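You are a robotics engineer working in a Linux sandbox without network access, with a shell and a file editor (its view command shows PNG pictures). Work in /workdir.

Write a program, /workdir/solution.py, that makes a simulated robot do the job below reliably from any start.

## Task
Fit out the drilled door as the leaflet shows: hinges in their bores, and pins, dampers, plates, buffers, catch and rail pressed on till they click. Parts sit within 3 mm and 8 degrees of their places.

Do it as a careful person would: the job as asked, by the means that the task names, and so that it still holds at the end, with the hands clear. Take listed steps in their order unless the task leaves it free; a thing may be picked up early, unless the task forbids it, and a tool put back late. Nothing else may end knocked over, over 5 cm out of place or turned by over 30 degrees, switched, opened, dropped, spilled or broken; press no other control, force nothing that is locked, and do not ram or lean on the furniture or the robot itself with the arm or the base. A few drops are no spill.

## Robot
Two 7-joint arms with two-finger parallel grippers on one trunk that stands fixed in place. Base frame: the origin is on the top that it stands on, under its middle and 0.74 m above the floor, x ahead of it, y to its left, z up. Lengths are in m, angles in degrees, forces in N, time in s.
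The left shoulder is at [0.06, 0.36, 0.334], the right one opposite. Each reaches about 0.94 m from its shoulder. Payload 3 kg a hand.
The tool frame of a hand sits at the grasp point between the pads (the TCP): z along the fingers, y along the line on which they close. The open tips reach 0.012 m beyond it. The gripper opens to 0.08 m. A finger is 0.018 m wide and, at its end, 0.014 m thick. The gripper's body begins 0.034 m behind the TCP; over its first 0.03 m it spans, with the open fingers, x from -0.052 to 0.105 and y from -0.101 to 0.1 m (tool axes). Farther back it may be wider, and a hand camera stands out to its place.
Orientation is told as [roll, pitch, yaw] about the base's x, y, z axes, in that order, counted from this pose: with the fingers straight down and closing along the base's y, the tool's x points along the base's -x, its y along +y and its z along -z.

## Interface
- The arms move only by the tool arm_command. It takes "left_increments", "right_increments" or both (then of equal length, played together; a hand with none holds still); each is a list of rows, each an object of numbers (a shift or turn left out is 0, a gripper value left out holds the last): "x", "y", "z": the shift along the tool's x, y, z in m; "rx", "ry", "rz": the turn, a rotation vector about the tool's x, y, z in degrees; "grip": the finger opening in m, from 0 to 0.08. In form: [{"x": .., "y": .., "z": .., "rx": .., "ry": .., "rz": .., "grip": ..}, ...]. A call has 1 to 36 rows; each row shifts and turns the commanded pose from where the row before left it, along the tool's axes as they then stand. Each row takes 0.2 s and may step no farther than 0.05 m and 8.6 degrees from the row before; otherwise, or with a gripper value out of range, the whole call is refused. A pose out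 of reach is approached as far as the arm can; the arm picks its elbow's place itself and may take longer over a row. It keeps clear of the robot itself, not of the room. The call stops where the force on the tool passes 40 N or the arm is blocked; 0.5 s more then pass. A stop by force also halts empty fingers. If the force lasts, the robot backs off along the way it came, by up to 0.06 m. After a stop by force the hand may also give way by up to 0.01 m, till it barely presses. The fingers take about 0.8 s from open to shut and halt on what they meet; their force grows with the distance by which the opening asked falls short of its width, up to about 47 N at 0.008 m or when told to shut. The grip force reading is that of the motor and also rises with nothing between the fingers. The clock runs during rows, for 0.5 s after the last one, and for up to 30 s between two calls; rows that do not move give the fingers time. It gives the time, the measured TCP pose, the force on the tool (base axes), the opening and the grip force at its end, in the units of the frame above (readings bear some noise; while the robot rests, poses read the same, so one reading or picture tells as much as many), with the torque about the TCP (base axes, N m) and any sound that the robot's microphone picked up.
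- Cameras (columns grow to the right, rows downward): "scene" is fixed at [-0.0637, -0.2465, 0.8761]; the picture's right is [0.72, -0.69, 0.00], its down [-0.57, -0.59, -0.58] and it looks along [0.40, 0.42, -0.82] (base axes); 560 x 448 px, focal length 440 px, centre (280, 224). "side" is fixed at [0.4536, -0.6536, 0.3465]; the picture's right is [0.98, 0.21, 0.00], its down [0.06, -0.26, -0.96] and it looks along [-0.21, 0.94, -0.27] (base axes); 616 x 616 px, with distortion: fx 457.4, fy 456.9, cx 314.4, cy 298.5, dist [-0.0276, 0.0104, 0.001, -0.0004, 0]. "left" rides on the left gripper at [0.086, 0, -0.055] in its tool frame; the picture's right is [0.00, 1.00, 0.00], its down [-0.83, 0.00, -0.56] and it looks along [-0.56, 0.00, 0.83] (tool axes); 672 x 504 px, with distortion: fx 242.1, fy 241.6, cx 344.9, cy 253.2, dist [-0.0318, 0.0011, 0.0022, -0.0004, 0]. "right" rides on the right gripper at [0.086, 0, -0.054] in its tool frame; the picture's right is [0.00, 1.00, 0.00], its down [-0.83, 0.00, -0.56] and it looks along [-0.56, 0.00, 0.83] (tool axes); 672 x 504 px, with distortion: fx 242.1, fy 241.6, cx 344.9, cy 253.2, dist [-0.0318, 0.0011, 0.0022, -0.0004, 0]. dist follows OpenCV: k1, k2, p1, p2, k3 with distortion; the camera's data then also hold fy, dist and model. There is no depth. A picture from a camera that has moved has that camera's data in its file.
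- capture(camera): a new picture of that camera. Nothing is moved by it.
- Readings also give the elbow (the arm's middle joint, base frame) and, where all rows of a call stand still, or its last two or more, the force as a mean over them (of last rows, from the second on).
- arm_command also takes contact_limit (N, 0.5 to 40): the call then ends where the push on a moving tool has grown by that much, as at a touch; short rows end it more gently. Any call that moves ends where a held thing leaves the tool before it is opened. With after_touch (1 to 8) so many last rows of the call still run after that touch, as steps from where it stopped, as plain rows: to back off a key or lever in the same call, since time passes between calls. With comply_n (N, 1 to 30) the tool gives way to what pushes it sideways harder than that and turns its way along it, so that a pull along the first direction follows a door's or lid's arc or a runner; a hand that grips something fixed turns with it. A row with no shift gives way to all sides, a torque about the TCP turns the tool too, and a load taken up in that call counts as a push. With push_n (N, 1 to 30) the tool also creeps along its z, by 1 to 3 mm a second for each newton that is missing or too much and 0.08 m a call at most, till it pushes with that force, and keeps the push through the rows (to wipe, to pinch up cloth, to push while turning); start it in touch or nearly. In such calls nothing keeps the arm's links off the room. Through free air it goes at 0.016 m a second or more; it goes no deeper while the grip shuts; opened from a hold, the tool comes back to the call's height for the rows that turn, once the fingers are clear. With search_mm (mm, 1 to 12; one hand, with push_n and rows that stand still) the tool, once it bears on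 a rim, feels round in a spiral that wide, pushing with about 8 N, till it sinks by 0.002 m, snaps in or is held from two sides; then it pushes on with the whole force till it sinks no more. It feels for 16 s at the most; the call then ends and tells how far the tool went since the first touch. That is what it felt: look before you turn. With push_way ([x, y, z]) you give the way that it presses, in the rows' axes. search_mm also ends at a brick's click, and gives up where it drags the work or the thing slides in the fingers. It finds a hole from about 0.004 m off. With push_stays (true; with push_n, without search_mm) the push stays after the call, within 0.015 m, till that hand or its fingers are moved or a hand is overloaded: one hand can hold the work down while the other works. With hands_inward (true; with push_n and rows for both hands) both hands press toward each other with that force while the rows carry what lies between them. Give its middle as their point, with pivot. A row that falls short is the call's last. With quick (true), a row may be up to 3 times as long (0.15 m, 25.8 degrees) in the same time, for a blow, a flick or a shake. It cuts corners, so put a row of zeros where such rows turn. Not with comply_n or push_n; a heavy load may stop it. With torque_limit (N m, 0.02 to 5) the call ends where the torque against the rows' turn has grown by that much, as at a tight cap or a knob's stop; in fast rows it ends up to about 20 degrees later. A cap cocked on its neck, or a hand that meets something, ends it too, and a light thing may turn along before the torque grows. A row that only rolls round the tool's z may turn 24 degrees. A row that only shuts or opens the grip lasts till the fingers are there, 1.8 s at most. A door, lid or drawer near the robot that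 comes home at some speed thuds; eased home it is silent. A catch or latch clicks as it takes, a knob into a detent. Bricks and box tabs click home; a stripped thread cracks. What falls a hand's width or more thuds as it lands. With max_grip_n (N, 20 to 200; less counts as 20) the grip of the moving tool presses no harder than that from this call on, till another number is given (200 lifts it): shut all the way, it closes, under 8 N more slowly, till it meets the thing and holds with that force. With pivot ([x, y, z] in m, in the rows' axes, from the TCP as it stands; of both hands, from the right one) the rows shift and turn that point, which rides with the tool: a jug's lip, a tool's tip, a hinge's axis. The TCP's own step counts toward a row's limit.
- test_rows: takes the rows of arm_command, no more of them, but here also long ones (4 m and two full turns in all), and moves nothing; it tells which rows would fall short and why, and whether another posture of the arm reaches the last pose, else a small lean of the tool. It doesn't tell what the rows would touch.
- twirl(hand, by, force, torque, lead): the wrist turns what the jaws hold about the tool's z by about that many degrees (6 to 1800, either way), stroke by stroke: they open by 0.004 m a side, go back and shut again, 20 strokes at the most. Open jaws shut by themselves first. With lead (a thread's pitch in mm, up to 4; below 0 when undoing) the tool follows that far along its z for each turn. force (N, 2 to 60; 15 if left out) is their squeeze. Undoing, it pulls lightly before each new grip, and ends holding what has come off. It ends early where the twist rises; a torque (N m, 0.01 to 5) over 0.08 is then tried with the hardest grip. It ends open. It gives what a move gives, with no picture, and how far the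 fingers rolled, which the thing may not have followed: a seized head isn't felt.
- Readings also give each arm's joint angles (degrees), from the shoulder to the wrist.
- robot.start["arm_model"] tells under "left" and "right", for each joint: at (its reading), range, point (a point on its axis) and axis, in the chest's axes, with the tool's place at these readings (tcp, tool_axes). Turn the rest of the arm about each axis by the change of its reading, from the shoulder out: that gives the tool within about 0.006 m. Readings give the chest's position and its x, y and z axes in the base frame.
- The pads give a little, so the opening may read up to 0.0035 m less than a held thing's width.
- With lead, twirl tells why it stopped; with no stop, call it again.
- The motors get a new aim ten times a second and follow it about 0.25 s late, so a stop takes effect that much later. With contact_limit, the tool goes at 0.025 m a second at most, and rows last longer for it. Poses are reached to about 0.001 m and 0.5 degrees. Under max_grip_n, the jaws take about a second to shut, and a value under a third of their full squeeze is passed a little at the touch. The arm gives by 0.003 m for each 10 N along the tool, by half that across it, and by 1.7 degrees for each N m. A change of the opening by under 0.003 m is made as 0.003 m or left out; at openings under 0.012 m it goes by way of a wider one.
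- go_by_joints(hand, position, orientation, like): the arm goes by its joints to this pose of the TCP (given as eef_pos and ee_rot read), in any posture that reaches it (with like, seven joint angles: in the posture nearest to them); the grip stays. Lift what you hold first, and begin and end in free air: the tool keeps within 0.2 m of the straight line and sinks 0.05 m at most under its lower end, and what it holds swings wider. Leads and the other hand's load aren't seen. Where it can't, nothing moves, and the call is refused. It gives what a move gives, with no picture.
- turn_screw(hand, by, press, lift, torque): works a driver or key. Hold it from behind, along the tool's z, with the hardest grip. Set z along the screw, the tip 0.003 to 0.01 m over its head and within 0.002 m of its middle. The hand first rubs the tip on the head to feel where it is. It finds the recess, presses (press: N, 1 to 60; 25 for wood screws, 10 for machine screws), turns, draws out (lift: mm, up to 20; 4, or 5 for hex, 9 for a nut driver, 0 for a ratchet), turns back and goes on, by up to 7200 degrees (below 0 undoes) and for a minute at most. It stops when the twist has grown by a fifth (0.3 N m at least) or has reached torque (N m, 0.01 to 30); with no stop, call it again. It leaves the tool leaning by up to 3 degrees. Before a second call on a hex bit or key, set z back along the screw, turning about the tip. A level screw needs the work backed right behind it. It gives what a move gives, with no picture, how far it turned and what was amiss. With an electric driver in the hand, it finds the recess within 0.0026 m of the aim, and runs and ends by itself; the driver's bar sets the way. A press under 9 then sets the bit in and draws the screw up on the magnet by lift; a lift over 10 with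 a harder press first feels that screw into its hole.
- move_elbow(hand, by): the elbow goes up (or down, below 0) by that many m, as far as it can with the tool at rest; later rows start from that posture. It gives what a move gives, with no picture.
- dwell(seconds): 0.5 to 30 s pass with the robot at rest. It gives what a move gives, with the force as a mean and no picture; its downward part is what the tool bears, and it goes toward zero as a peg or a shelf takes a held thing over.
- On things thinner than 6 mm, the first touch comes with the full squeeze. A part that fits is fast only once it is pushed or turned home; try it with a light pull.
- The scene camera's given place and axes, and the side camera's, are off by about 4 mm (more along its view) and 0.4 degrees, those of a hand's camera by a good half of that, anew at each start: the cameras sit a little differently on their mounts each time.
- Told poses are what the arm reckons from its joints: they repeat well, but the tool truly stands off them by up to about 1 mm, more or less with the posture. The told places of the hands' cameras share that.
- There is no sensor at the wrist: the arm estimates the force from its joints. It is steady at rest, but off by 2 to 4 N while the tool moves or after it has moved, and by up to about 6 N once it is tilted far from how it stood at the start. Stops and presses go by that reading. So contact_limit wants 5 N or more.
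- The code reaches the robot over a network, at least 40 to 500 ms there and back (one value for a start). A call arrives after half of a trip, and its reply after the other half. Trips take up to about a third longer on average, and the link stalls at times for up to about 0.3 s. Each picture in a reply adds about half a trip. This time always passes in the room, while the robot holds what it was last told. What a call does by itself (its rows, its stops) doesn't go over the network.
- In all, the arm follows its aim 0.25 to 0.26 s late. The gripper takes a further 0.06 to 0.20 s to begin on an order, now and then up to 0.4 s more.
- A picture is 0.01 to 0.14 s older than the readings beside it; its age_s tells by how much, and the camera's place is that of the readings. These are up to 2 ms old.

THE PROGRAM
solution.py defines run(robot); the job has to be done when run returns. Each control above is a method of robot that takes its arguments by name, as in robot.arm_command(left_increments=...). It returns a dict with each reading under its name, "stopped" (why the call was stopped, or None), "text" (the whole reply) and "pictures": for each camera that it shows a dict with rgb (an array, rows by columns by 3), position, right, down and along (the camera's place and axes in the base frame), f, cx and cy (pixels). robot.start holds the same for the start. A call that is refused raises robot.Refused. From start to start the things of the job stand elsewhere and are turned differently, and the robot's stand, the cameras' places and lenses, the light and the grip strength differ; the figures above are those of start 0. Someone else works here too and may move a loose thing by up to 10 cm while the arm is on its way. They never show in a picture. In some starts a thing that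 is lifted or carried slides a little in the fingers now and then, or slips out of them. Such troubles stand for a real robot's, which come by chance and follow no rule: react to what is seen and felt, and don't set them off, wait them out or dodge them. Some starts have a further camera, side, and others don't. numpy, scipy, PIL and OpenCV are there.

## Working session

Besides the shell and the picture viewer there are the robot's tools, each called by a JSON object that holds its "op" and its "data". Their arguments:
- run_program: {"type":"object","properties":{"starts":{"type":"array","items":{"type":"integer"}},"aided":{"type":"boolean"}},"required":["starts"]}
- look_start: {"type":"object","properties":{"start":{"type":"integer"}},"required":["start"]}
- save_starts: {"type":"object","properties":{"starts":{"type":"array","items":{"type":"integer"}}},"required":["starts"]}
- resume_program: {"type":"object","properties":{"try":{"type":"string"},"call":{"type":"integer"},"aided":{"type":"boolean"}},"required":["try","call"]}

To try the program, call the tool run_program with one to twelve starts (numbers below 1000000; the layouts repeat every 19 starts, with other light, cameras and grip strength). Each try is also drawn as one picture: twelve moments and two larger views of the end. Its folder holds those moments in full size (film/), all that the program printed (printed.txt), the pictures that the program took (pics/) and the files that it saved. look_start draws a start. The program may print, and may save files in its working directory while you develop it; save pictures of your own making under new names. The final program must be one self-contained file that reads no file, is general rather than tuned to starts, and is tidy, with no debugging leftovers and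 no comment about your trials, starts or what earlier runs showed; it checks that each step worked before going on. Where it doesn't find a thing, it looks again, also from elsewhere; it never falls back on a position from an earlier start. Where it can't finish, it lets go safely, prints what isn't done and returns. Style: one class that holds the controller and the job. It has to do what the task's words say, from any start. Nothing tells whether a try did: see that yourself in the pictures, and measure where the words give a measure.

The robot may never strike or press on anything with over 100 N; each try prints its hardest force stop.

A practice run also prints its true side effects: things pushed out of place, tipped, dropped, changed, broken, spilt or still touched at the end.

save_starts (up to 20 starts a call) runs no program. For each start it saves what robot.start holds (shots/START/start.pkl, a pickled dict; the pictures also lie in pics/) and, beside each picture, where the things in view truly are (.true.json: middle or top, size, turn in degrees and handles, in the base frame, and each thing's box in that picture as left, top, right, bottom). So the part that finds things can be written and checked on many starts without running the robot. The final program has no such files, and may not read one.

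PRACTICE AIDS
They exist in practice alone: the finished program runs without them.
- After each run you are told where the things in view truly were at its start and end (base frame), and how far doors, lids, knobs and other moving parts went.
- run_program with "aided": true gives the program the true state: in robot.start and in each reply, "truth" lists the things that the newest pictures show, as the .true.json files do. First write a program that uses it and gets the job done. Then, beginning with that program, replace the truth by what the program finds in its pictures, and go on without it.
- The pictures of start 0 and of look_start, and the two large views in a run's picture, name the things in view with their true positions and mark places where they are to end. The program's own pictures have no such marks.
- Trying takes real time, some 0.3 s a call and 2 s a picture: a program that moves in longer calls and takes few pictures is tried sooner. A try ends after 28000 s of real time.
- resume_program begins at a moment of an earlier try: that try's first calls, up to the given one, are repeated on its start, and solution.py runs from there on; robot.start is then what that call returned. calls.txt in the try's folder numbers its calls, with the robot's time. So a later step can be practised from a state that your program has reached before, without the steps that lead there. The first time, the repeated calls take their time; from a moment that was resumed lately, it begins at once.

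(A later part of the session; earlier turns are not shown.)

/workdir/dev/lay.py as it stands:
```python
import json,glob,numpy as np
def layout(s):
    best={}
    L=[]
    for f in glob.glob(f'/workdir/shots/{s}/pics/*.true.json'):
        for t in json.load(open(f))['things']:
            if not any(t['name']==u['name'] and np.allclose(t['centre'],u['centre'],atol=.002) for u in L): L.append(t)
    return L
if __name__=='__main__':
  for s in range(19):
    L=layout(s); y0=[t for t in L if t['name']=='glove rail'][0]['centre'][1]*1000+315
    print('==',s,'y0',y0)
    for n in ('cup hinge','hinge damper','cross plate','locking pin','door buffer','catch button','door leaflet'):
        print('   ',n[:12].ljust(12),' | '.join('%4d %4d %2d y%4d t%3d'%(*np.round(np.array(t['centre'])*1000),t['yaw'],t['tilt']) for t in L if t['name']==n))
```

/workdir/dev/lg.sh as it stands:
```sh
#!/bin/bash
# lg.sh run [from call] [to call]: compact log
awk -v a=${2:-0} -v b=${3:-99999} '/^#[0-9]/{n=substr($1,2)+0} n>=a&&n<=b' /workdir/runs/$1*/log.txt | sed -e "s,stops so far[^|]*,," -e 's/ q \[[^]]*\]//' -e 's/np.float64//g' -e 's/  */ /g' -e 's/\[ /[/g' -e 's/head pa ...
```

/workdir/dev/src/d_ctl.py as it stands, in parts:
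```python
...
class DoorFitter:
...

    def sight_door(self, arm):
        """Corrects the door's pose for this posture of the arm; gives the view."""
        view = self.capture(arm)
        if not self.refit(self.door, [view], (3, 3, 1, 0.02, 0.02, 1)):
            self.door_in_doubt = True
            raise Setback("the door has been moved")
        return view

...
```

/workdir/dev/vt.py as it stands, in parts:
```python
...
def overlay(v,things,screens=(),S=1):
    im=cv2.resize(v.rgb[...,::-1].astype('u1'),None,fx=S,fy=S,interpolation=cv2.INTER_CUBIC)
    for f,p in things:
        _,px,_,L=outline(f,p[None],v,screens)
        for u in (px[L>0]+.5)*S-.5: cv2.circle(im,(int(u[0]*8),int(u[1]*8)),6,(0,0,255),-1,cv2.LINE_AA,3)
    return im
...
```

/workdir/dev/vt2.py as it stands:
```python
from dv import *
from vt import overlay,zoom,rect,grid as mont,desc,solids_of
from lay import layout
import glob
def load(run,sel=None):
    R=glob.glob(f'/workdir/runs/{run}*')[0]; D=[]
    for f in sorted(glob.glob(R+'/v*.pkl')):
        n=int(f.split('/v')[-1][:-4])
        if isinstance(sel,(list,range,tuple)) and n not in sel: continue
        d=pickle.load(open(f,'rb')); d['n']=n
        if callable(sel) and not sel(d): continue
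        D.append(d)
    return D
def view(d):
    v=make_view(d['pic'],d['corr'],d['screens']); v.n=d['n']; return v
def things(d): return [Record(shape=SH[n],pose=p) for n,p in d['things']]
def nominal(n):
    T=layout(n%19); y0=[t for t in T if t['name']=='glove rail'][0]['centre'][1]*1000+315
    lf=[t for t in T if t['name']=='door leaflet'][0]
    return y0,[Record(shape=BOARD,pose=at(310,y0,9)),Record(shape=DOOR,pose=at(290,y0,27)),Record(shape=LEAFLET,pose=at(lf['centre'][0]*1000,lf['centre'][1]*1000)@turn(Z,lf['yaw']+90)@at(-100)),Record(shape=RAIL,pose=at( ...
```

View /workdir/pics/a.png

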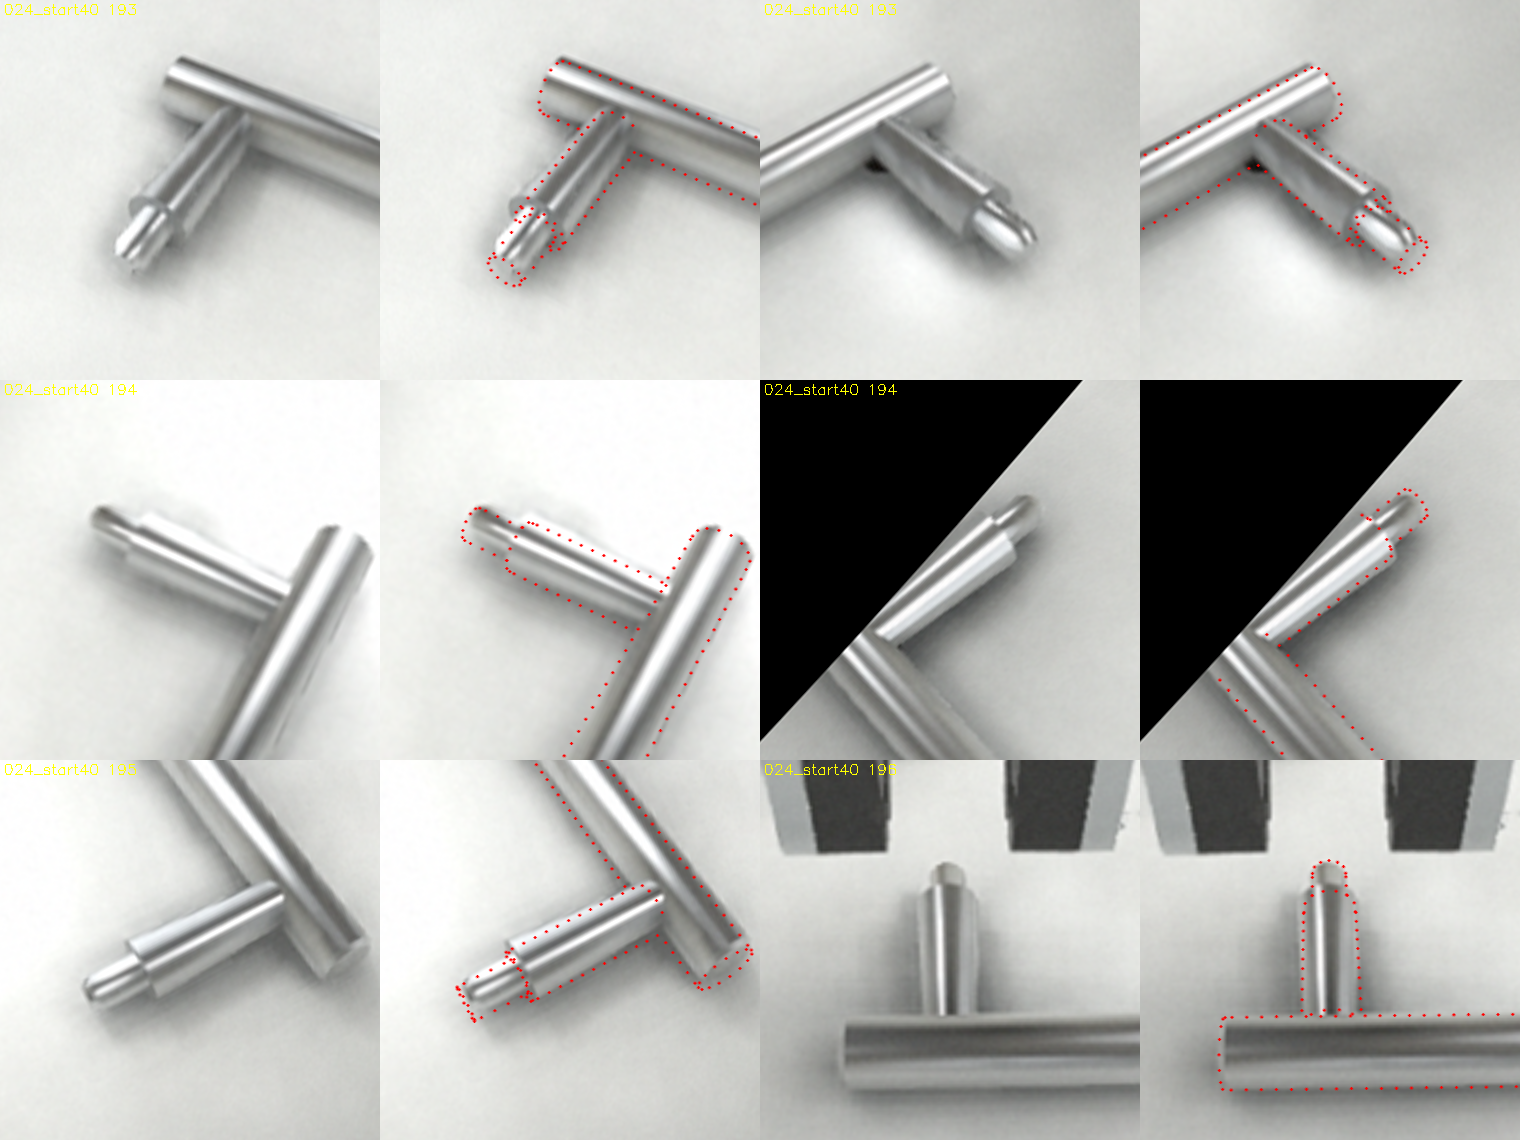

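```bash
cd /workdir/dev; cat > x6.py <<'E'
from vt2 import *
ims=[]
for run in ['024_start79','024_start41','024_start40','024_start34','024_start38','024_start60']:
    d=load(run,lambda d:d['load'] and d['load'][0]=='rail' and d['tag'].endswith('sight_door'))[0]
    v=view(d); im=overlay(v,[],S=1)[:,130:560]
    cv2.putText(im,'%s %d'%(run,d['n']),(3,14),0,.5,(0,255,255)); ims.append(im.copy())
mont(ims,3)
E
python3 x6.py
```

```text
(no output)
```

View /workdir/pics/a.png

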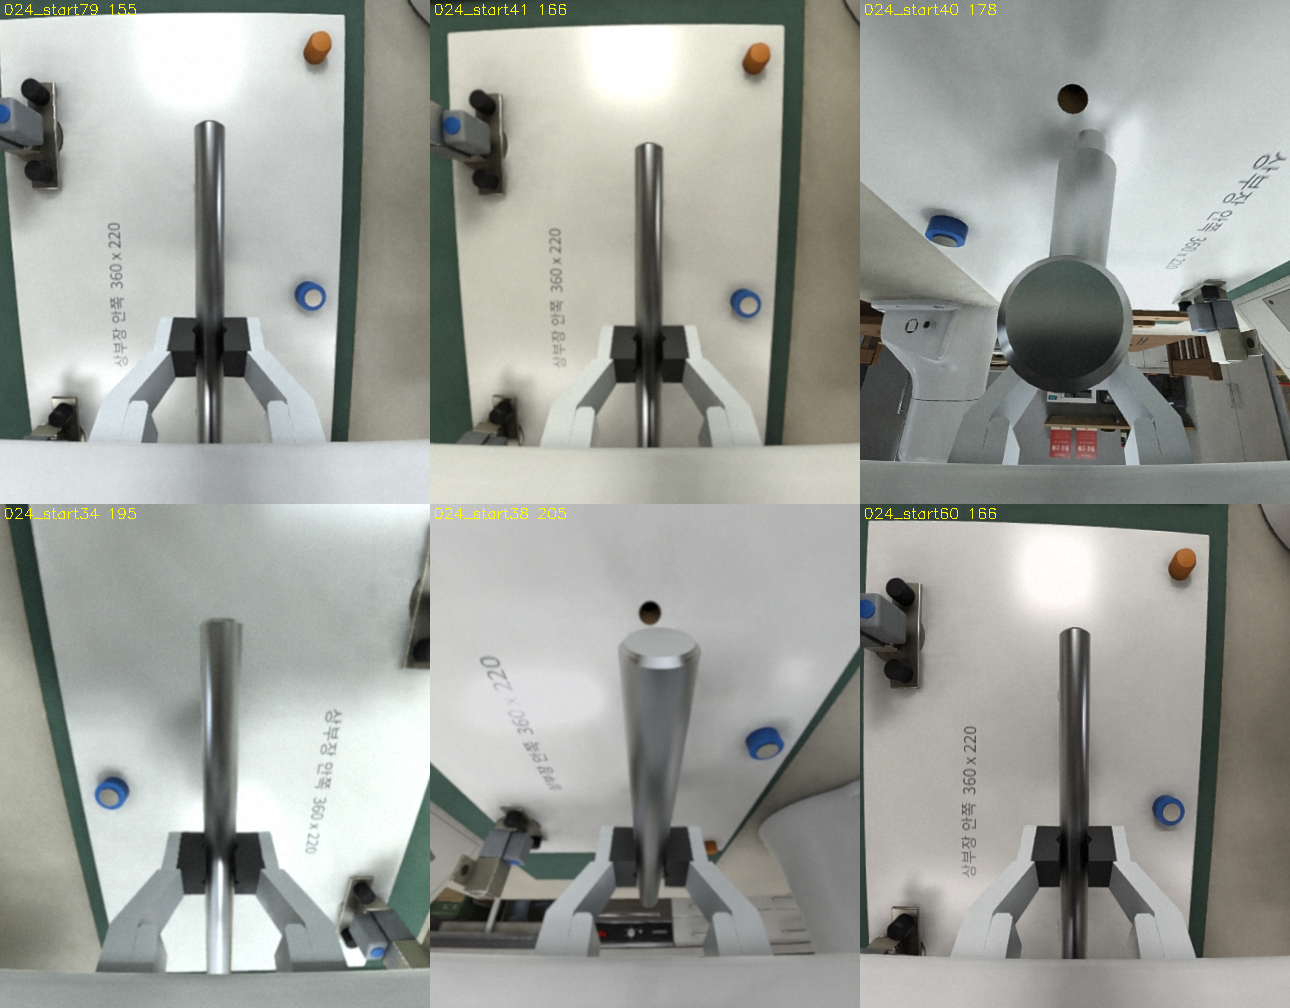

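```bash
cd /workdir/dev; W=200 ./lg.sh 024_start36 880 930 | grep -v " J err" | grep -v CHECKPOINT | head -60; grep -n "view" /workdir/runs/024_start36/log.txt | sed -n '165,185p' >/dev/null
```

```text
#880 t1497 L [-0.2 -0. 0. ] x1 -> [388.3 -7.8 125.2] [-0.6 1.5 -90.6] F [-1.6 2.3 -2.9] gap 19.9 
 view 161 fill_seats/insert/hold_over/sight_door
 refit door [-0. 0. -0.4] [0. -0. 0.1] 497.63 570.26
 refit plate [0. -0.3 0.3] [-0.1 -0.2 -0. ] 155.48 256.36
 TRUTH plate [388. -8. 112.] yaw 89.0 tilt 179 mine-true [-0.1 0.6 -0.1] my tilt 0 yaw -90
#882 t1498 L [-0.2 0.5 9.8] x1 -> [388.5 -8.5 115.8] [-0.5 1.4 -90.6] F [-2.9 1. -1.1] gap 19.9 
#883 t1499 L [0.8 0.2 0.5] x1 -> [389.5 -7.8 115. ] [-0.5 1.5 -90.6] F [-3. 1.2 -2.2] gap 19.9 
#884 t1500 L [0.1 -0.8 -0.4] x1 -> [388.9 -7.1 115. ] [-0.8 1.9 -90.1] F [-2.3 1. -1.5] gap 19.9 
#885 t1504 L [-1.8 0.4 32.6] x17 {cl: 8} -> [388.5 -8.2 84.6] [-0.6 1.9 -90.1] F [-0.1 3.3 1.8] gap 19.9 
 height 0.24 of 26
#886 t1506 L [0. 0. 0.] x8 {'push_n': 26, 'push_way': [-0.03, 0.01, 1.0]} -> [389.6 -8.5 84.2] [-0.7 1.7 -90.1] F [-2.4 8.3 23.6] gap 19.9 
#887 t1508 L [0.7 -0.3 0. ] x8 {'push_n': 26, 'push_way': [-0.03, 0.01, 1.0]} -> [389.8 -8.6 84.2] [-0.7 1.7 -90.1] F [-2.5 8.6 25.7] gap 19.9 
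#888 t1510 L [0.8 -0.4 0. ] x8 {'push_n': 26, 'push_way': [-0.03, 0.01, 1.0]} -> [389.7 -8.6 84.1] [-0.5 1.5 -90.1] F [-0.3 4.8 26.4] gap 19.9 
 pushed -0.27 [1. -0.9] 0
#889 t1513 L [0 0 0] x1 [27.4] -> [389.6 -8.6 84.1] [-0.6 1.5 -90.1] F [-2.6 1.9 -4.3] gap 27.9 
#890 t1514 L [-0. -0. -35.] x3 -> [387.5 -7. 106.4] [-0.8 1.9 -90.1] F [-0.3 2.5 -1. ] gap 27.9 
 view 162 fill_seats/insert/sight_door
 refit door [0.1 -0.4 0. ] [-0. -0. -0.] 423.28 465.83
 TRUTH plate [390. -9. 71.] yaw 90.0 tilt 179 mine-true [-1.7 1.3 0.1] my tilt 0 yaw -90
 SEATED plate False
#892 t1515 L [0 0 0] x1 [18.5] -> [387.4 -7.2 106.5] [-0.8 1.9 -90.1] F [-0.2 2.6 -1.3] gap 18.9 
 view 163 fill_seats/press/sight_door
 refit door [0.1 0.5 0.1] [-0. 0. -0.] 397.24 427.79
#896 t1520 L [0.7 0.3 3.2] x1 -> [386.9 -7.3 123.2] [-0.1 0. 0. ] F [-3.4 2.9 -2.4] gap 18.9 
#897 t1524 L [-0.1 0.1 34. ] x18 {cl: 7} -> [386.7 -7.4 95.4] [-0.1 0. 0. ] F [-2.2 1.4 -0.1] gap 18.9 | row 17 (left hand): TOUCH
#898 t1526 L [0. 0. 0.] x8 {'push_n': 18, 'push_way': [0.0, 0.0, 1.0]} -> [387.2 -7.7 95.1] [-0.2 0.1 0. ] F [-4.9 4.6 16.6] gap 19.2 
#899 t1528 L [0. 0. 0.] x8 {'push_n': 30, 'push_way': [-0.0, 0.0, 1.0]} -> [388.4 -7.8 94.9] [-0.2 0.1 0. ] F [-6.1 9.1 29.6] gap 19.2 
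#900 t1530 L [-0. 0. 8.] x9 -> [389. -8.3 95.5] [-0.3 0.2 0. ] F [-0.6 1.1 1.6] gap 19.0 | row 6 (left hand): the force on the tool passed its limit at 42 N (the readings are from after the stop); the
#901 t1531 L [0.1 -0.2 -30. ] x3 -> [388.8 -8.3 124.7] [-0.3 0.1 0. ] F [-3.9 0.9 -3.4] gap 18.9 
 PRESSED plate 0.31 0 False
#905 t1539 R [0 0 0] x1 [80.0] -> [335.4 -634.9 381.2] [-0.1 0.2 -44.9] F [0.6 0.5 -0.6] gap 79.6 
 view 164 press/review/examine/close_views
 view 165 press/review/examine/close_views
 view 166 press/review/examine/close_views
 inspect plate [(22, 'plate', (1.0)), (22, 'plate', (-1.0)), (6, 'damper', (0.0)), (2, 'plate', (1.0))] [389. -8.4 71.7]
 SETBACK the plate does not click
 view 167 fetch/inspect/examine/close_views
 view 168 fetch/inspect/examine/close_views
 view 169 fetch/inspect/examine/close_views
 inspect plate [(16, 'plate', (1.0)), (15, 'plate', (-1.0)), (7, 'hinge', (0.9)), (-2, 'damper', (0.1))] [388.1 -7.9 71.8]
 SETBACK the plate is not where it was
 view 170 fill_seats/look_round/survey
 view 171 fill_seats/look_round/survey
 view 172 fill_seats/look_round/survey
 view 173 fill_seats/look_round/survey
 refit board [0.8 -0.3 0. ] [-0. -0. 0.1] 7137.89 9367.45
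 refit door [0.6 -1.5 -0. ] [-0. 0. 0.2] 3229.02 4150.23
 refit leaflet [-0.1 -0.9 0. ] [0. 0. 0.2] 3567.47 6516.93
#930 t1587 L [0 0 0] x1 [80.0] -> [335.7 635.7 381.1] [-0.1 0.2 45. ] F [-1.5 1.3 -1.6] gap 80.0 
```

```bash
cd /workdir; wc -l dev/src/*.py; cat dev/src/a_geo.py
```

```text
  224 dev/src/a_geo.py
  213 dev/src/b_things.py
  301 dev/src/c_vis.py
  990 dev/src/d_ctl.py
 1728 total
"""Fits out a drilled cabinet door with two arms, guided by the hand cameras.

Lengths are in mm, angles in degrees, forces in N; poses are 4 x 4 matrices in the base frame.
A solid is a box or cylinder: its pose, with the half sizes and a "round" flag in the last row.
"""
import heapq
from itertools import product
from types import SimpleNamespace as Record

import cv2
import numpy as np
from scipy.spatial.transform import Rotation

X, Y, Z = np.eye(3)


class Setback(Exception):
    """A step did not go as planned and has to be tried afresh."""


# ---------------------------------------------------------------- geometry

def shift(vector):
    vector = np.asarray(vector, float)
    pose = np.tile(np.eye(4), vector.shape[:-1] + (1, 1))
    pose[..., :3, 3] = vector
    return pose


def turn(axis, angle=1.0):
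    vector = np.multiply.outer(angle, axis)
    pose = shift(0 * vector)
    pose[..., :3, :3] = Rotation.from_rotvec(vector.reshape(-1, 3), degrees=True).as_matrix().reshape(
        vector.shape + (3,))
    return pose


def turn_vector(pose):
    return Rotation.from_matrix(pose[..., :3, :3]).as_rotvec(degrees=True)


def put(pose, points):
    return np.asarray(points) @ np.swapaxes(pose[..., :3, :3], -1, -2) + (
        pose[:3, 3] if pose.ndim == 2 else pose[..., None, :3, 3])


def unit(vectors):
    vectors = np.asarray(vectors) + 1e-9
    return vectors / np.linalg.norm(vectors, axis=-1, keepdims=True)


def combine(*stacks):
    """All products of one pose from each stack."""
    poses = np.eye(4)[None]
    for stack in stacks:
        poses = (poses[:, None] @ np.reshape(stack, (-1, 4, 4))).reshape(-1, 4, 4)
    return poses


inv, norm = np.linalg.inv, np.linalg.norm
DOWN = turn(Y, 180)


def box(x0, x1, y0, y1, z0, z1, pose=np.eye(4), is_round=False):
    solid = pose @ shift([(x0 + x1) / 2, (y0 + y1) / 2, (z0 + z1) / 2])
    solid[3] = abs(x1 - x0) / 2, abs(y1 - y0) / 2, abs(z1 - z0) / 2, is_round
    return solid


def cylinder(radius, z0, z1, pose=np.eye(4)):
    return box(-radius, radius, -radius, radius, z0, z1, pose, True)


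def place(pose, solids):
    frames = np.array(solids)
    frames[..., 3, :] = 0, 0, 0, 1
    placed = pose[..., None, :, :] @ frames
    placed[..., 3, :] = np.asarray(solids)[..., 3, :]
    return placed


def grown(solids, margin):
    solids = np.array(solids)
    solids[..., 3, :3] += margin
    return solids


def clearance(bodies, obstacles, far=20.0):
    """The gap between each body (a stack of solids) and the obstacles, by separating axes."""
    a, b = bodies.reshape(-1, 4, 4), np.reshape(obstacles, (-1, 4, 4))
    gaps = np.full(len(a), far)
    if len(a):
        size_a, size_b = ((abs(s[:, :3, :3]) * s[:, 3:, :3]).sum(2) for s in (a, b))
        low, high = (a[:, :3, 3] - size_a).min(0) - far, (a[:, :3, 3] + size_a).max(0) + far
        near = ((b[:, :3, 3] + size_b > low) & (b[:, :3, 3] - size_b < high)).all(1)
        b, size_b = b[near], size_b[near]
        i, j = np.nonzero(np.logical_and.reduce(
            [abs(a[:, k, 3:] - b[:, k, 3]) - size_a[:, k:k + 1] - size_b[:, k] < far for k in range(3)]))
        for start in range(0, len(i), 20000):
            chunk = slice(start, start + 20000)
            np.minimum.at(gaps, i[chunk], separation(a[i[chunk]], b[j[chunk]]))
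    return gaps.reshape(bodies.shape[:-2]).min(-1)


def separation(a, b):
    apart = (a[:, :3, 3] - b[:, :3, 3])[:, None]
    u, v = a[:, :3, :3].transpose(0, 2, 1), b[:, :3, :3].transpose(0, 2, 1)
    radial = [apart - w[:, 2:] * (apart * w[:, 2:]).sum(2, keepdims=True) for w in (u, v)]
    axes = unit(np.concatenate([u, v, np.cross(u[:, :, None], v[:, None]).reshape(-1, 9, 3), *radial], 1))
    gap = abs((axes * apart).sum(2))
    for s in (a, b):
        x, y, z = np.moveaxis(abs(axes @ s[:, :3, :3]) * s[:, 3:, :3], 2, 0)
        gap -= z + np.where(s[:, 3, 3:] > 0, np.hypot(x, y), x + y)
    return gap.max(1)


def blocked(points, eye, solids):
    """Which points have one of the solids between them and the eye."""
    solids = np.reshape(solids, (-1, 4, 4))
    half = solids[:, 3:, :3] - 0.1
    start = (points - solids[:, None, :3, 3]) @ solids[:, :3, :3]
    ray = (eye - points) @ solids[:, :3, :3] + 1e-9
    first, last = (-half * np.sign(ray) - start) / ray, (half * np.sign(ray) - start) / ray
    r = solids[:, 3, 3] > 0
    a, b = (ray[r, :, :2] ** 2).sum(2), (start[r, :, :2] * ray[r, :, :2]).sum(2)
    root = np.sqrt(np.maximum(b * b - a * ((start[r, :, :2] ** 2).sum(2) - half[r, :, 0] ** 2), 0))
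    first[r, :, :2], last[r, :, :2] = ((-b - root) / a)[..., None], ((-b + root) / a)[..., None]
    return (np.minimum(last.min(2), 1) > np.maximum(first.max(2), 0) + 1e-5).any(0)


# ---------------------------------------------------------------- the robot

UPPER_ARM, FOREARM, HAND = np.array([[82.5, 0, 316], [-82.5, 0, 384], [-88, 0, 207]])
ACROSS = turn(X, 90)
PALM = np.array([
    box(-21, 21, -104, 104, -60, -32), box(-34, 34, -106, 106, -140, -56), box(-55, -20, -23, 23, -83, -36),
    box(-18, 18, -17, 17, -19, 13, shift([88, 0, -65]) @ turn(Y, -34)), box(30, 85, -10, 10, -100, -68),
    cylinder(52, -295, -100)])
SPREAD = 7
FINGERS = np.array([box(-width, width, 0, side * thickness, z0, z1) for side in (1, -1)
                    for width, thickness, z0, z1 in ((9, 14.5, -2, 12), (10, 21, -14, -2), (11, 27, -34, -14))])


def fingers(opening):
    solids = np.tile(FINGERS, np.shape(opening) + (1, 1, 1))
    solids[..., 1, 3] += np.multiply.outer(opening, np.sign(FINGERS[:, 1, 3])) / 2
    return solids


def hand_solids(opening):
    return np.concatenate([fingers(opening), PALM])


def arm_frames(arm, joints):
    """The frames of the shoulder, the upper arm, the forearm, the wrist and the tool."""
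    q = np.moveaxis(joints * arm.signs, -1, 0)
    shoulder = shift(arm.shoulder) @ turn(Z, q[0])
    upper = shoulder @ turn(Y, q[1]) @ turn(Z, q[2])
    fore = upper @ shift(UPPER_ARM) @ turn(Y, q[3])
    wrist = fore @ shift(FOREARM) @ turn(Z, q[4]) @ turn(Y, q[5])
    return shoulder, upper, fore, wrist, wrist @ shift(HAND) @ turn(Z, q[6])


def arm_solids(arm, joints):
    """The solids of the upper arm, those of the forearm, and the tool's pose."""
    shoulder, upper, fore, wrist, tool = arm_frames(arm, joints)
    upper = [place(shoulder, [cylinder(60, -125, 125, ACROSS)]),
             place(upper, [cylinder(65, 0, 290), cylinder(65, -115, 115, shift(UPPER_ARM) @ ACROSS)])]
    lower = [place(fore, [cylinder(65, 60, 384, shift([-82.5, 0, 0]))]), place(wrist, [cylinder(58, -130, 130, ACROSS)])]
    return np.concatenate(upper, -3), np.concatenate(lower, -3), tool


def slackness(joints):
    """How far the wrist is from the posture in which it loses a freedom; the arm refuses to pass through there."""
    return np.hypot((abs(joints[..., 4]) - 90) / 2.5, joints[..., 5] + 9)


def strain_of(arm, joints):
    """How awkward postures are: near a limit, stretched, folded, twisted, or refused before."""
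    room = np.diff(arm.limits)[:, 0] / 2 - abs(joints - arm.limits.mean(1))
    _, q2, q3, q4, q5, _, _ = np.moveaxis(joints, -1, 0)
    sin2, cos2, cos3 = np.sin(np.radians(q2)), np.cos(np.radians(q2)), np.cos(np.radians(q3))
    elbow_drop = 1 - (cos2 * UPPER_ARM[2] - sin2 * cos3 * UPPER_ARM[0]) / norm(UPPER_ARM)
    strain = (3 * np.exp(-np.maximum(room, 0) / [12, 8, 12, 6, 12, 10, 12]).sum(-1) + 1.5 * elbow_drop
              + 3 * np.exp((30 - q4) / 8) + (1.5 + 4 * np.sin(np.radians(q5)) ** 2) * np.exp((q4 - 166) / 3)
              + (q5 / 105) ** 2 + (q3 / 95) ** 4 + 3 * np.exp(-(slackness(joints) / 14) ** 2))
    for refused in arm.refused:
        strain += 4 * np.exp(-(norm((joints - refused)[..., :6], axis=-1) / 25) ** 2)
    return np.where(room.min(-1) > 3, strain, np.inf)


def postures(arm, poses):
    """For each tool pose, the joint angles of many postures that reach it and the strain of each."""
    q7 = np.arange(arm.limits[6, 0] + 4, arm.limits[6, 1], 6.0) * arm.signs[6]
    wrist = poses[:, None] @ turn(Z, -q7)
    reach = ((poses[:, None, None, :3, 3] - arm.shoulder) @ wrist[..., :3, :3])[..., 0, :] - HAND
    a, b = norm(UPPER_ARM), norm(FOREARM)
    lean_a, lean_b = np.arctan2(UPPER_ARM[0], UPPER_ARM[2]), np.arctan2(FOREARM[0], FOREARM[2])
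    with np.errstate(invalid="ignore"):
        q4 = lean_a - lean_b + np.arccos(((reach ** 2).sum(-1) - a * a - b * b) / (2 * a * b))
        x, z = a * np.sin(lean_a - q4) + FOREARM[0], a * np.cos(lean_a - q4) + FOREARM[2]
        q5 = np.arcsin(-reach[..., 1] / x)
    i, j = np.nonzero(np.isfinite(q5))
    q5 = np.stack([q5[i, j], np.pi - q5[i, j]], 1)
    q6 = np.arctan2(x[i, j, None] * np.cos(q5), z[i, j, None]) - np.arctan2(reach[i, j, :1], reach[i, j, 2:])
    q4, q5, q6 = np.degrees(np.broadcast_arrays(q4[i, j, None], q5, q6))
    upper = wrist[i, j, None] @ turn(Y, -q6) @ turn(Z, -q5) @ turn(Y, -q4)
    q1, q2, q3 = np.degrees([np.arctan2(upper[..., 1, 2], upper[..., 0, 2]), np.arccos(np.clip(upper[..., 2, 2], -1, 1)),
                             np.arctan2(upper[..., 2, 1], -upper[..., 2, 0])])
    found = np.stack([q1, q2, q3, q4, q5, q6, 0 * q1 + q7[j, None]], -1)
    found = np.concatenate([found, found * [1, -1, 1, 1, 1, 1, 1] + [180, 0, 180, 0, 0, 0, 0]], 1) * arm.signs
    middle = arm.limits.mean(1)
    joints, strain = np.zeros((len(poses), len(q7), 4, 7)), np.full((len(poses), len(q7), 4), np.inf)
    joints[i, j] = (found - middle + 180) % 360 - 180 + middle
    strain[i, j] = strain_of(arm, joints[i, j])
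    return joints.reshape(-1, 4 * len(q7), 7), strain.reshape(-1, 4 * len(q7))


def best_postures(arm, poses, near, pull=0.003):
    """The easiest posture for each pose, drawn towards the joint angles near, and its cost."""
    joints, cost = postures(arm, poses)
    cost = cost + pull * norm(joints - np.reshape(near, (-1, 1, 7)), axis=2)
    best = np.arange(len(poses)), cost.argmin(1)
    return joints[best], cost[best]
```

```bash
cd /workdir; cat dev/src/b_things.py
```

```text
from a_geo import *


# ---------------------------------------------------------------- the things

def at(x=0.0, y=0.0, z=0.0):
    return shift([x, y, z])


def line(a, b, step):
    """Edge samples: rows of point, direction and length."""
    a, b = np.array([a, b], float)
    count = max(1, round(norm(b - a) / step))
    points = a + np.outer((np.arange(count) + 0.5) / count, b - a)
    return np.c_[points, np.tile(np.r_[unit(b - a), norm(b - a) / count], (count, 1))]


def ring(radius, pose, step=1.5):
    count = max(12, round(2 * np.pi * radius / step))
    spokes = pose @ turn(Z, np.arange(count) * 360 / count) @ shift(radius * X)
    return np.c_[spokes[:, :3, 3], spokes[:, :3, 1], np.full(count, 2 * np.pi * radius / count)]


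def rectangle(x, y, pose, step=1.5):
    corners = put(pose, [[x, y, 0], [-x, y, 0], [-x, -y, 0], [x, -y, 0]])
    return np.vstack([line(corners[i - 1], corners[i], step) for i in range(4)])


def shape(name, solids, marks=(), step=1.5, unseen=(), spots=(), rests=(), shaft=0, pinches=(), presses=None,
          turns=1, travel=0):
    """A rigid thing's model.

    Marks are edges beside those of the solids; unseen solids have no edges. Spots are (point, the way
    it faces, tint). Rests are the directions that can point down when it lies loose. It looks the same
    in so many turns about its z, and goes home by travel from where it first meets its seat.
    """
    edges = list(marks)
    for solid in solids:
        pose, (x, y, z, is_round) = np.r_[solid[:3], [[0, 0, 0, 1]]], solid[3]
        for end in (pose @ at(z=z), pose @ at(z=-z)):
            edges.append(ring(x, end, step) if is_round else rectangle(x, y, end, step))
        if not is_round:
            edges += [line(*put(pose, [[a, b, -z], [a, b, z]]), step) for a in (x, -x) for b in (y, -y)]
    edges = np.vstack(edges)
    middle = (edges[:, :3].min(0) + edges[:, :3].max(0)) / 2
    every_solid = np.array([*solids, *unseen])
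    radius = norm(edges[:, :3] - middle, axis=1).max()
    return Record(name=name, solids=every_solid, turned=[s for s in solids if s[3, 3]], edges=edges, step=step,
                  middle=middle, radius=radius, evidence=0.9 * min(radius, 45), spots=spots, rests=rests,
                  shaft=shaft, travel=travel or shaft, symmetry=turn(Z, np.arange(turns) * 360 / turns),
                  flip=shift(middle) @ turn(X, 180) @ shift(-middle), presses=presses,
                  grasps=np.concatenate([grasps(every_solid, *pinch) for pinch in pinches]) if pinches else None)


GRASP = np.dtype([("pose", float, (4, 4)), ("width", float), ("opening", float), ("use", int), ("cost", float)])
MOVING, PASSING, FITTING, DRAGGING = range(4)
ON_X, ON_Z = turn(Z, 90), turn(X, 90)


def listed(poses, width, opening, cost, use=MOVING):
    found = np.zeros(len(poses), GRASP)
    found["pose"], found["width"], found["opening"], found["use"], found["cost"] = poses, width, opening, use, cost
    return found


def grasps(solids, pinch, width, use, cost=0.0):
    """The ways to close the fingers on a point along the y of the pinch, and what they are good for."""
    on_pad = np.array([[x, 0, z] for x in (0, 5.5, -5.5) for z in (8.5, 3.5)])
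    poses = combine(pinch, turn(Z, [0, 180]), turn(Y, np.arange(0, 360, 15)), shift(-on_pad))
    found = listed(poses, width, width + SPREAD, cost + np.tile(0.08 * abs(on_pad).sum(1), 48), use)
    way_in = place(at(z=-12), hand_solids(width + SPREAD))
    return found[clearance(place(poses, np.concatenate([hand_solids(width + 4), way_in])), solids, 2.0) > 1.4]


def pushes(spot, opening, leans=()):
    """The ways to set the fingertips on a spot that faces up: squarely, or leaning with their edge on it."""
    poses, costs = [DOWN], [0]
    for lean, beyond, side in product(leans, (0, 2.5, 5), (1, -1)):
        poses.append(at(side * beyond) @ DOWN @ turn(Y, side * lean) @ at(side * 9))
        costs.append(0.3 + beyond * lean / 50 + 0.3 * (beyond == 0))
    return listed(combine(spot, turn(Z, [0, 180]), poses, at(z=-12)), opening, opening, costs * 2)


def rough_grasps(form, pose, traits):
    """Grasps of a part at this pose, each by its yaw, pitch, roll, the part's place on the pads and the play."""
    yaw, pitch, roll, across, depth, play = traits.T
    tools = turn(Z, yaw) @ DOWN @ turn(Y, pitch) @ turn(X, roll)
    tools = inv(pose) @ shift(put(pose, form.middle + 3 * Z * (form.shaft > 0))) @ tools
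    solids = place(inv(tools), form.solids)
    x, y, z = np.moveaxis(abs(solids[..., 1, :3]) * solids[..., 3, :3], 2, 0)
    half = z + np.where(solids[..., 3, 3] > 0, np.hypot(x, y), x + y)
    low, high = (solids[..., 1, 3] - half).min(1), (solids[..., 1, 3] + half).max(1)
    cost = (0.03 * across ** 2 + 0.015 * depth ** 2 + 0.1 * (high - low - np.min(high - low)) + (roll / 12) ** 2
            + 0.15 * (SPREAD - play) ** 2 + 100 * (high - low > 70))
    return listed(tools @ shift(np.c_[-across, (low + high) / 2, -depth]), high - low, high - low + play, cost)


def breed(judge, low, high, random):
    """Rows of traits that the judge finds little fault with. The first trait is a yaw, which is kept varied."""
    low, high = np.r_[-180, low], np.r_[180, high]
    traits = random.uniform(low, high, (4000, len(low)))
    for scatter in 0.15, 0.1, 0.07, 0.05, 0.03, 0.02:
        order = np.argsort(judge(traits))
        best = np.concatenate([order[(traits[order, 0] + 180) // 20 == sector][:5] for sector in range(18)])
        traits = traits[best] + random.normal(0, scatter, (14, len(best), len(low))) * np.minimum(high - low, 85)
        traits = np.clip(traits.reshape(-1, len(low)), low, high)
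    return traits[np.argsort(judge(traits))]


def tight_grasps(form, pose, obstacles, random):
    """Grasps from all sides that fit into a tight place; they are only good for moving the part."""
    def faults(traits):
        found = rough_grasps(form, pose, traits)
        tools, hands = pose @ found["pose"], hands_of(found)
        gap = np.min([clearance(place(tools @ at(z=z), hands), obstacles, 3.0) for z in (0, -20)], 0)
        gap = np.minimum(gap, clearance(place(found["pose"], PALM[:3]), form.solids, 5.0) - 2)
        return 0.25 * found["cost"] + (traits[:, 1] / 70) ** 2 - gap - np.minimum(gap, 1)

    return rough_grasps(form, pose, breed(faults, [-40, -20, -6.5, 3, 3], [45, 20, 6.5, 10, SPREAD], random))


def strokes(spot, pull, obstacles, random):
    """Trails of tool poses along which the shut fingertips stay on a spot that lags behind a level pull."""
    def trails(traits):
        yaw, pitch, roll, touch = *traits[:, :3].T, traits[:, 3:]
        tools = shift(spot) @ turn(Z, yaw) @ DOWN @ turn(Y, pitch) @ turn(X, roll) @ shift(-np.c_[touch, 12 + 0 * yaw])
        way = pull @ tools[:, :3, :2] + 1e-9
        share = np.minimum(1.7 * (([9, 14] + np.sign(way) * touch) / abs(way)).min(1), 1)
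        return shift(np.linspace(0, np.outer(share, pull), 3)) @ tools

    def faults(traits):
        tools = trails(traits)
        gap = clearance(place(tools, hand_solids(0)), obstacles, 3.0).min(0)
        return (traits[:, 1] / 50) ** 2 - gap - np.minimum(gap, 1.5) - norm(tools[2] - tools[0], axis=(1, 2)) / 12

    return trails(breed(faults, [-25, -12, -7, -11], [25, 12, 7, 11], random))


def hands_of(grasps, margin=0):
    """The solids of the open hand for each grasp, with a margin round the palm."""
    return np.concatenate([fingers(grasps["opening"]), np.tile(grown(PALM, margin), (len(grasps), 1, 1, 1))], 1)


DARK, ORANGE, BLUE = range(3)


def peg(name, radii, heights, tint, *rests):
    """A shaft with a head on it, by the radii and the upper ends of the shaft, the head and its crown."""
    (thin, wide, crown), (shaft, rim, length) = radii, heights
    return shape(name, [cylinder(thin, 1.2, shaft), cylinder(wide, shaft, rim)],
                 [ring(thin - 1.4, at(), 1), ring(crown, at(z=length), 1)], step=1.0,
                 unseen=[cylinder(thin - 1.4, 0, 1.2), cylinder(crown, rim, length)], rests=(-Z, Z, X, *rests),
                 shaft=shaft, turns=24, spots=[([0, 0, z], 0 * Z, tint) for z in (4, shaft, shaft + 3)],
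                 pinches=[(at(z=rim - 2.4), 2 * wide, FITTING), (at(z=shaft - 5), 2 * thin, PASSING),
                          (at(z=shaft - 6.3), 2 * thin, PASSING, 0.4)],
                 presses=pushes(at(z=length), 0, (1, 6, 12, 20, 27)))


TABLE = box(-300, 900, -1000, 1000, -100, 0)
TRUNK = [cylinder(48, 0, 95), box(-95, 62, -40, 40, 90, 122), cylinder(28, 0, 900, at(z=100) @ turn(Y, -14.5))]
BOARD = shape("board", [box(-135, 135, -254, -226, 0, 16), box(-85, 85, -329, -301, 0, 16),
                        box(-140, -112, -329, -301, 0, 16)],
              [ring(3.8 if x < 50 else 2.7, at(x, -240, 16)) for x in range(-115, 116, 46)]
              + [ring(4.8, at(-126, -315, 16)), rectangle(153, 378, at(), 4), rectangle(155, 380, at(z=-9), 4)],
              step=4, unseen=[box(-155, 155, -380, 380, -9, 0)])
DOOR = shape("door", [box(-110, 110, -180, 180, -18, 0)],
             [ring(radius, at(x, y * side)) for x, y, radius in (
                 (87.5, 105, 17.3), (81.5, 129, 3.8), (81.5, 81, 3.8), (-25, 64, 3.7), (-90, 155, 2.5))
              for side in (1, -1)] + [ring(4.8, at(-88))], step=4)
SHEET = turn(Y, -60)
LEAFLET = shape("leaflet", [box(8, 305, -210, 210, -1, 0, SHEET)],
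                [rectangle(43.5, y, SHEET @ at(x, side * y), 4) for x, y, side in (
                    (58.5, 100.5, 1), (58.5, 100.5, -1), (232.5, 100.5, 1), (232.5, 100.5, -1), (145.5, 50.2, 1),
                    (145.5, 50.2, -1))] + [rectangle(34, 56, SHEET @ at(53, -101), 2)],
                step=8, unseen=[box(0, 305, -210, 210, -150, -1, SHEET)])

HINGE = shape(
    "hinge", [cylinder(17, 0, 12), box(-15, 3, -33, 33, 12, 13.5), box(-3.8, 16.3, -10.2, 10.2, 13.5, 21.3),
              box(3.3, 14.7, -7.7, 7.7, 21.3, 69.3)],
    [ring(4, at(-6, y, 13.5)) for y in (24, -24)] + [ring(2.6, at(3.3, 0, z) @ turn(Y, 90)) for z in (33, 57)],
    rests=(-Z, [1, 0, 0.035], [-1, 0, 0.3], [0.7, 0.7, 0.1], [0.7, -0.7, 0.1], [-0.5, 0.75, 0.4], [-0.5, -0.75, 0.4]),
    pinches=[(at(9, 0, 60), 16, FITTING), (at(9, 0, 60) @ ON_X, 12, FITTING, 0.5), (at(9, 0, 34), 16, PASSING),
             (at(9, 0, 34) @ ON_X, 12, PASSING), (at(0, 0, 6), 34, PASSING, 1)], travel=12)
DAMPER = shape(
    "damper", [box(-8.75, 8.75, -10.75, 10.75, 0, 22), box(-21.65, -8.75, -8.6, 8.6, 0.5, 21.2)],
    [rectangle(6, 8, at(z=z)) for z in (0, 22)] + [ring(4.65, at(-15.6, 0, 22.1))],
    spots=[([-15.6, 0, 22], Z, BLUE)] * 4 + [([0, 0, 22], Z, DARK), ([0, 0, 0], -Z, DARK)],
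    rests=(-Z, Z, X, -X, Y, -Y), travel=48, presses=pushes(at(z=22), 18.5),
    pinches=[(at(0, 0, 16), 21.5, FITTING), (at(-6.5, 0, 17) @ ON_X, 30.5, FITTING, 1), (at(0, 0, 4.5), 21.5, PASSING),
             (at(-15, 0, 10.5), 17, PASSING), (at(-6.5, 0, 4.5) @ ON_X, 30.5, PASSING), (at(-5, 0, 11) @ ON_Z, 22, PASSING)])
PLATE = shape(
    "plate", [box(-8.85, 8.85, -10.85, 10.85, 0, 24), box(8.85, 11.5, -25.8, 25.8, 3.7, 20.3)],
    [rectangle(6, 8, at(z=z)) for z in (0, 24)] + [ring(3.75, at(8.7, y, 12) @ turn(Y, 90)) for y in (18.5, -18.5)],
    spots=[([0, 0, 24], Z, DARK), ([0, 0, 0], -Z, DARK)] * 2,
    rests=(-Z, Z, X, -X, [-0.66, 0.75, 0], [-0.66, -0.75, 0]), travel=26, presses=pushes(at(z=24), 18.5),
    pinches=[(at(-2.5, 0, 18.5), 21.5, FITTING), (at(1.5, 0, 17) @ ON_X, 20.5, FITTING), (at(-2.5, 0, 4.5), 21.5, PASSING),
             (at(-2.5, 0, 12) @ ON_Z, 24, PASSING)] + [(at(10.25, y, 12) @ ON_X, 3, PASSING, 1) for y in (20, -20)])
HELD_PLATE = Record(**{**vars(PLATE), "spots": ()})
PIN = peg("pin", (3.5, 5.9, 5.2), (12.3, 21.1, 21.7), DARK)
BUFFER = peg("buffer", (2.1, 6.9, 5.5), (9.1, 18.5, 19.6), ORANGE, [0.85, 0, 0.53])
CATCH = peg("catch", (4.2, 8.85, 5.55), (12, 19.9, 21.4), BLUE)
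RAIL = shape(
    "rail", [cylinder(6, -82, 82, at(z=45) @ ACROSS)] + [
        cylinder(radius, z0, z1, at(y=y)) for y in (64, -64) for radius, z0, z1 in ((3.5, 0, 11), (5.2, 11, 40))],
    step=2.5, rests=(X,), shaft=11, turns=2, presses=pushes(at(z=51) @ ON_X, 0),
    pinches=[(at(z=45) @ ON_X, 12, FITTING), (at(0, 64, 26) @ ON_X, 10.4, PASSING), (at(0, 64, 26), 10.4, PASSING),
             (at(0, 35, 45) @ ON_Z, 12, PASSING)])
SMALL_PARTS = (HINGE, DAMPER, PLATE, PIN, BUFFER, CATCH)

CUPS = [at(87.5, y, -12) for y in (105, -105)]
SEATS = ([(HINGE, cup) for cup in CUPS] + [(PIN, cup @ at(-6, y, 1.5)) for cup in CUPS for y in (24, -24)]
         + [(DAMPER, cup @ at(9, 0, 22)) for cup in CUPS] + [(PLATE, cup @ at(9, 0, 44)) for cup in CUPS]
         + [(BUFFER, at(-90, y, -9)) for y in (155, -155)] + [(CATCH, at(-88, 0, -12)), (RAIL, at(-25, 0, -11))])
```

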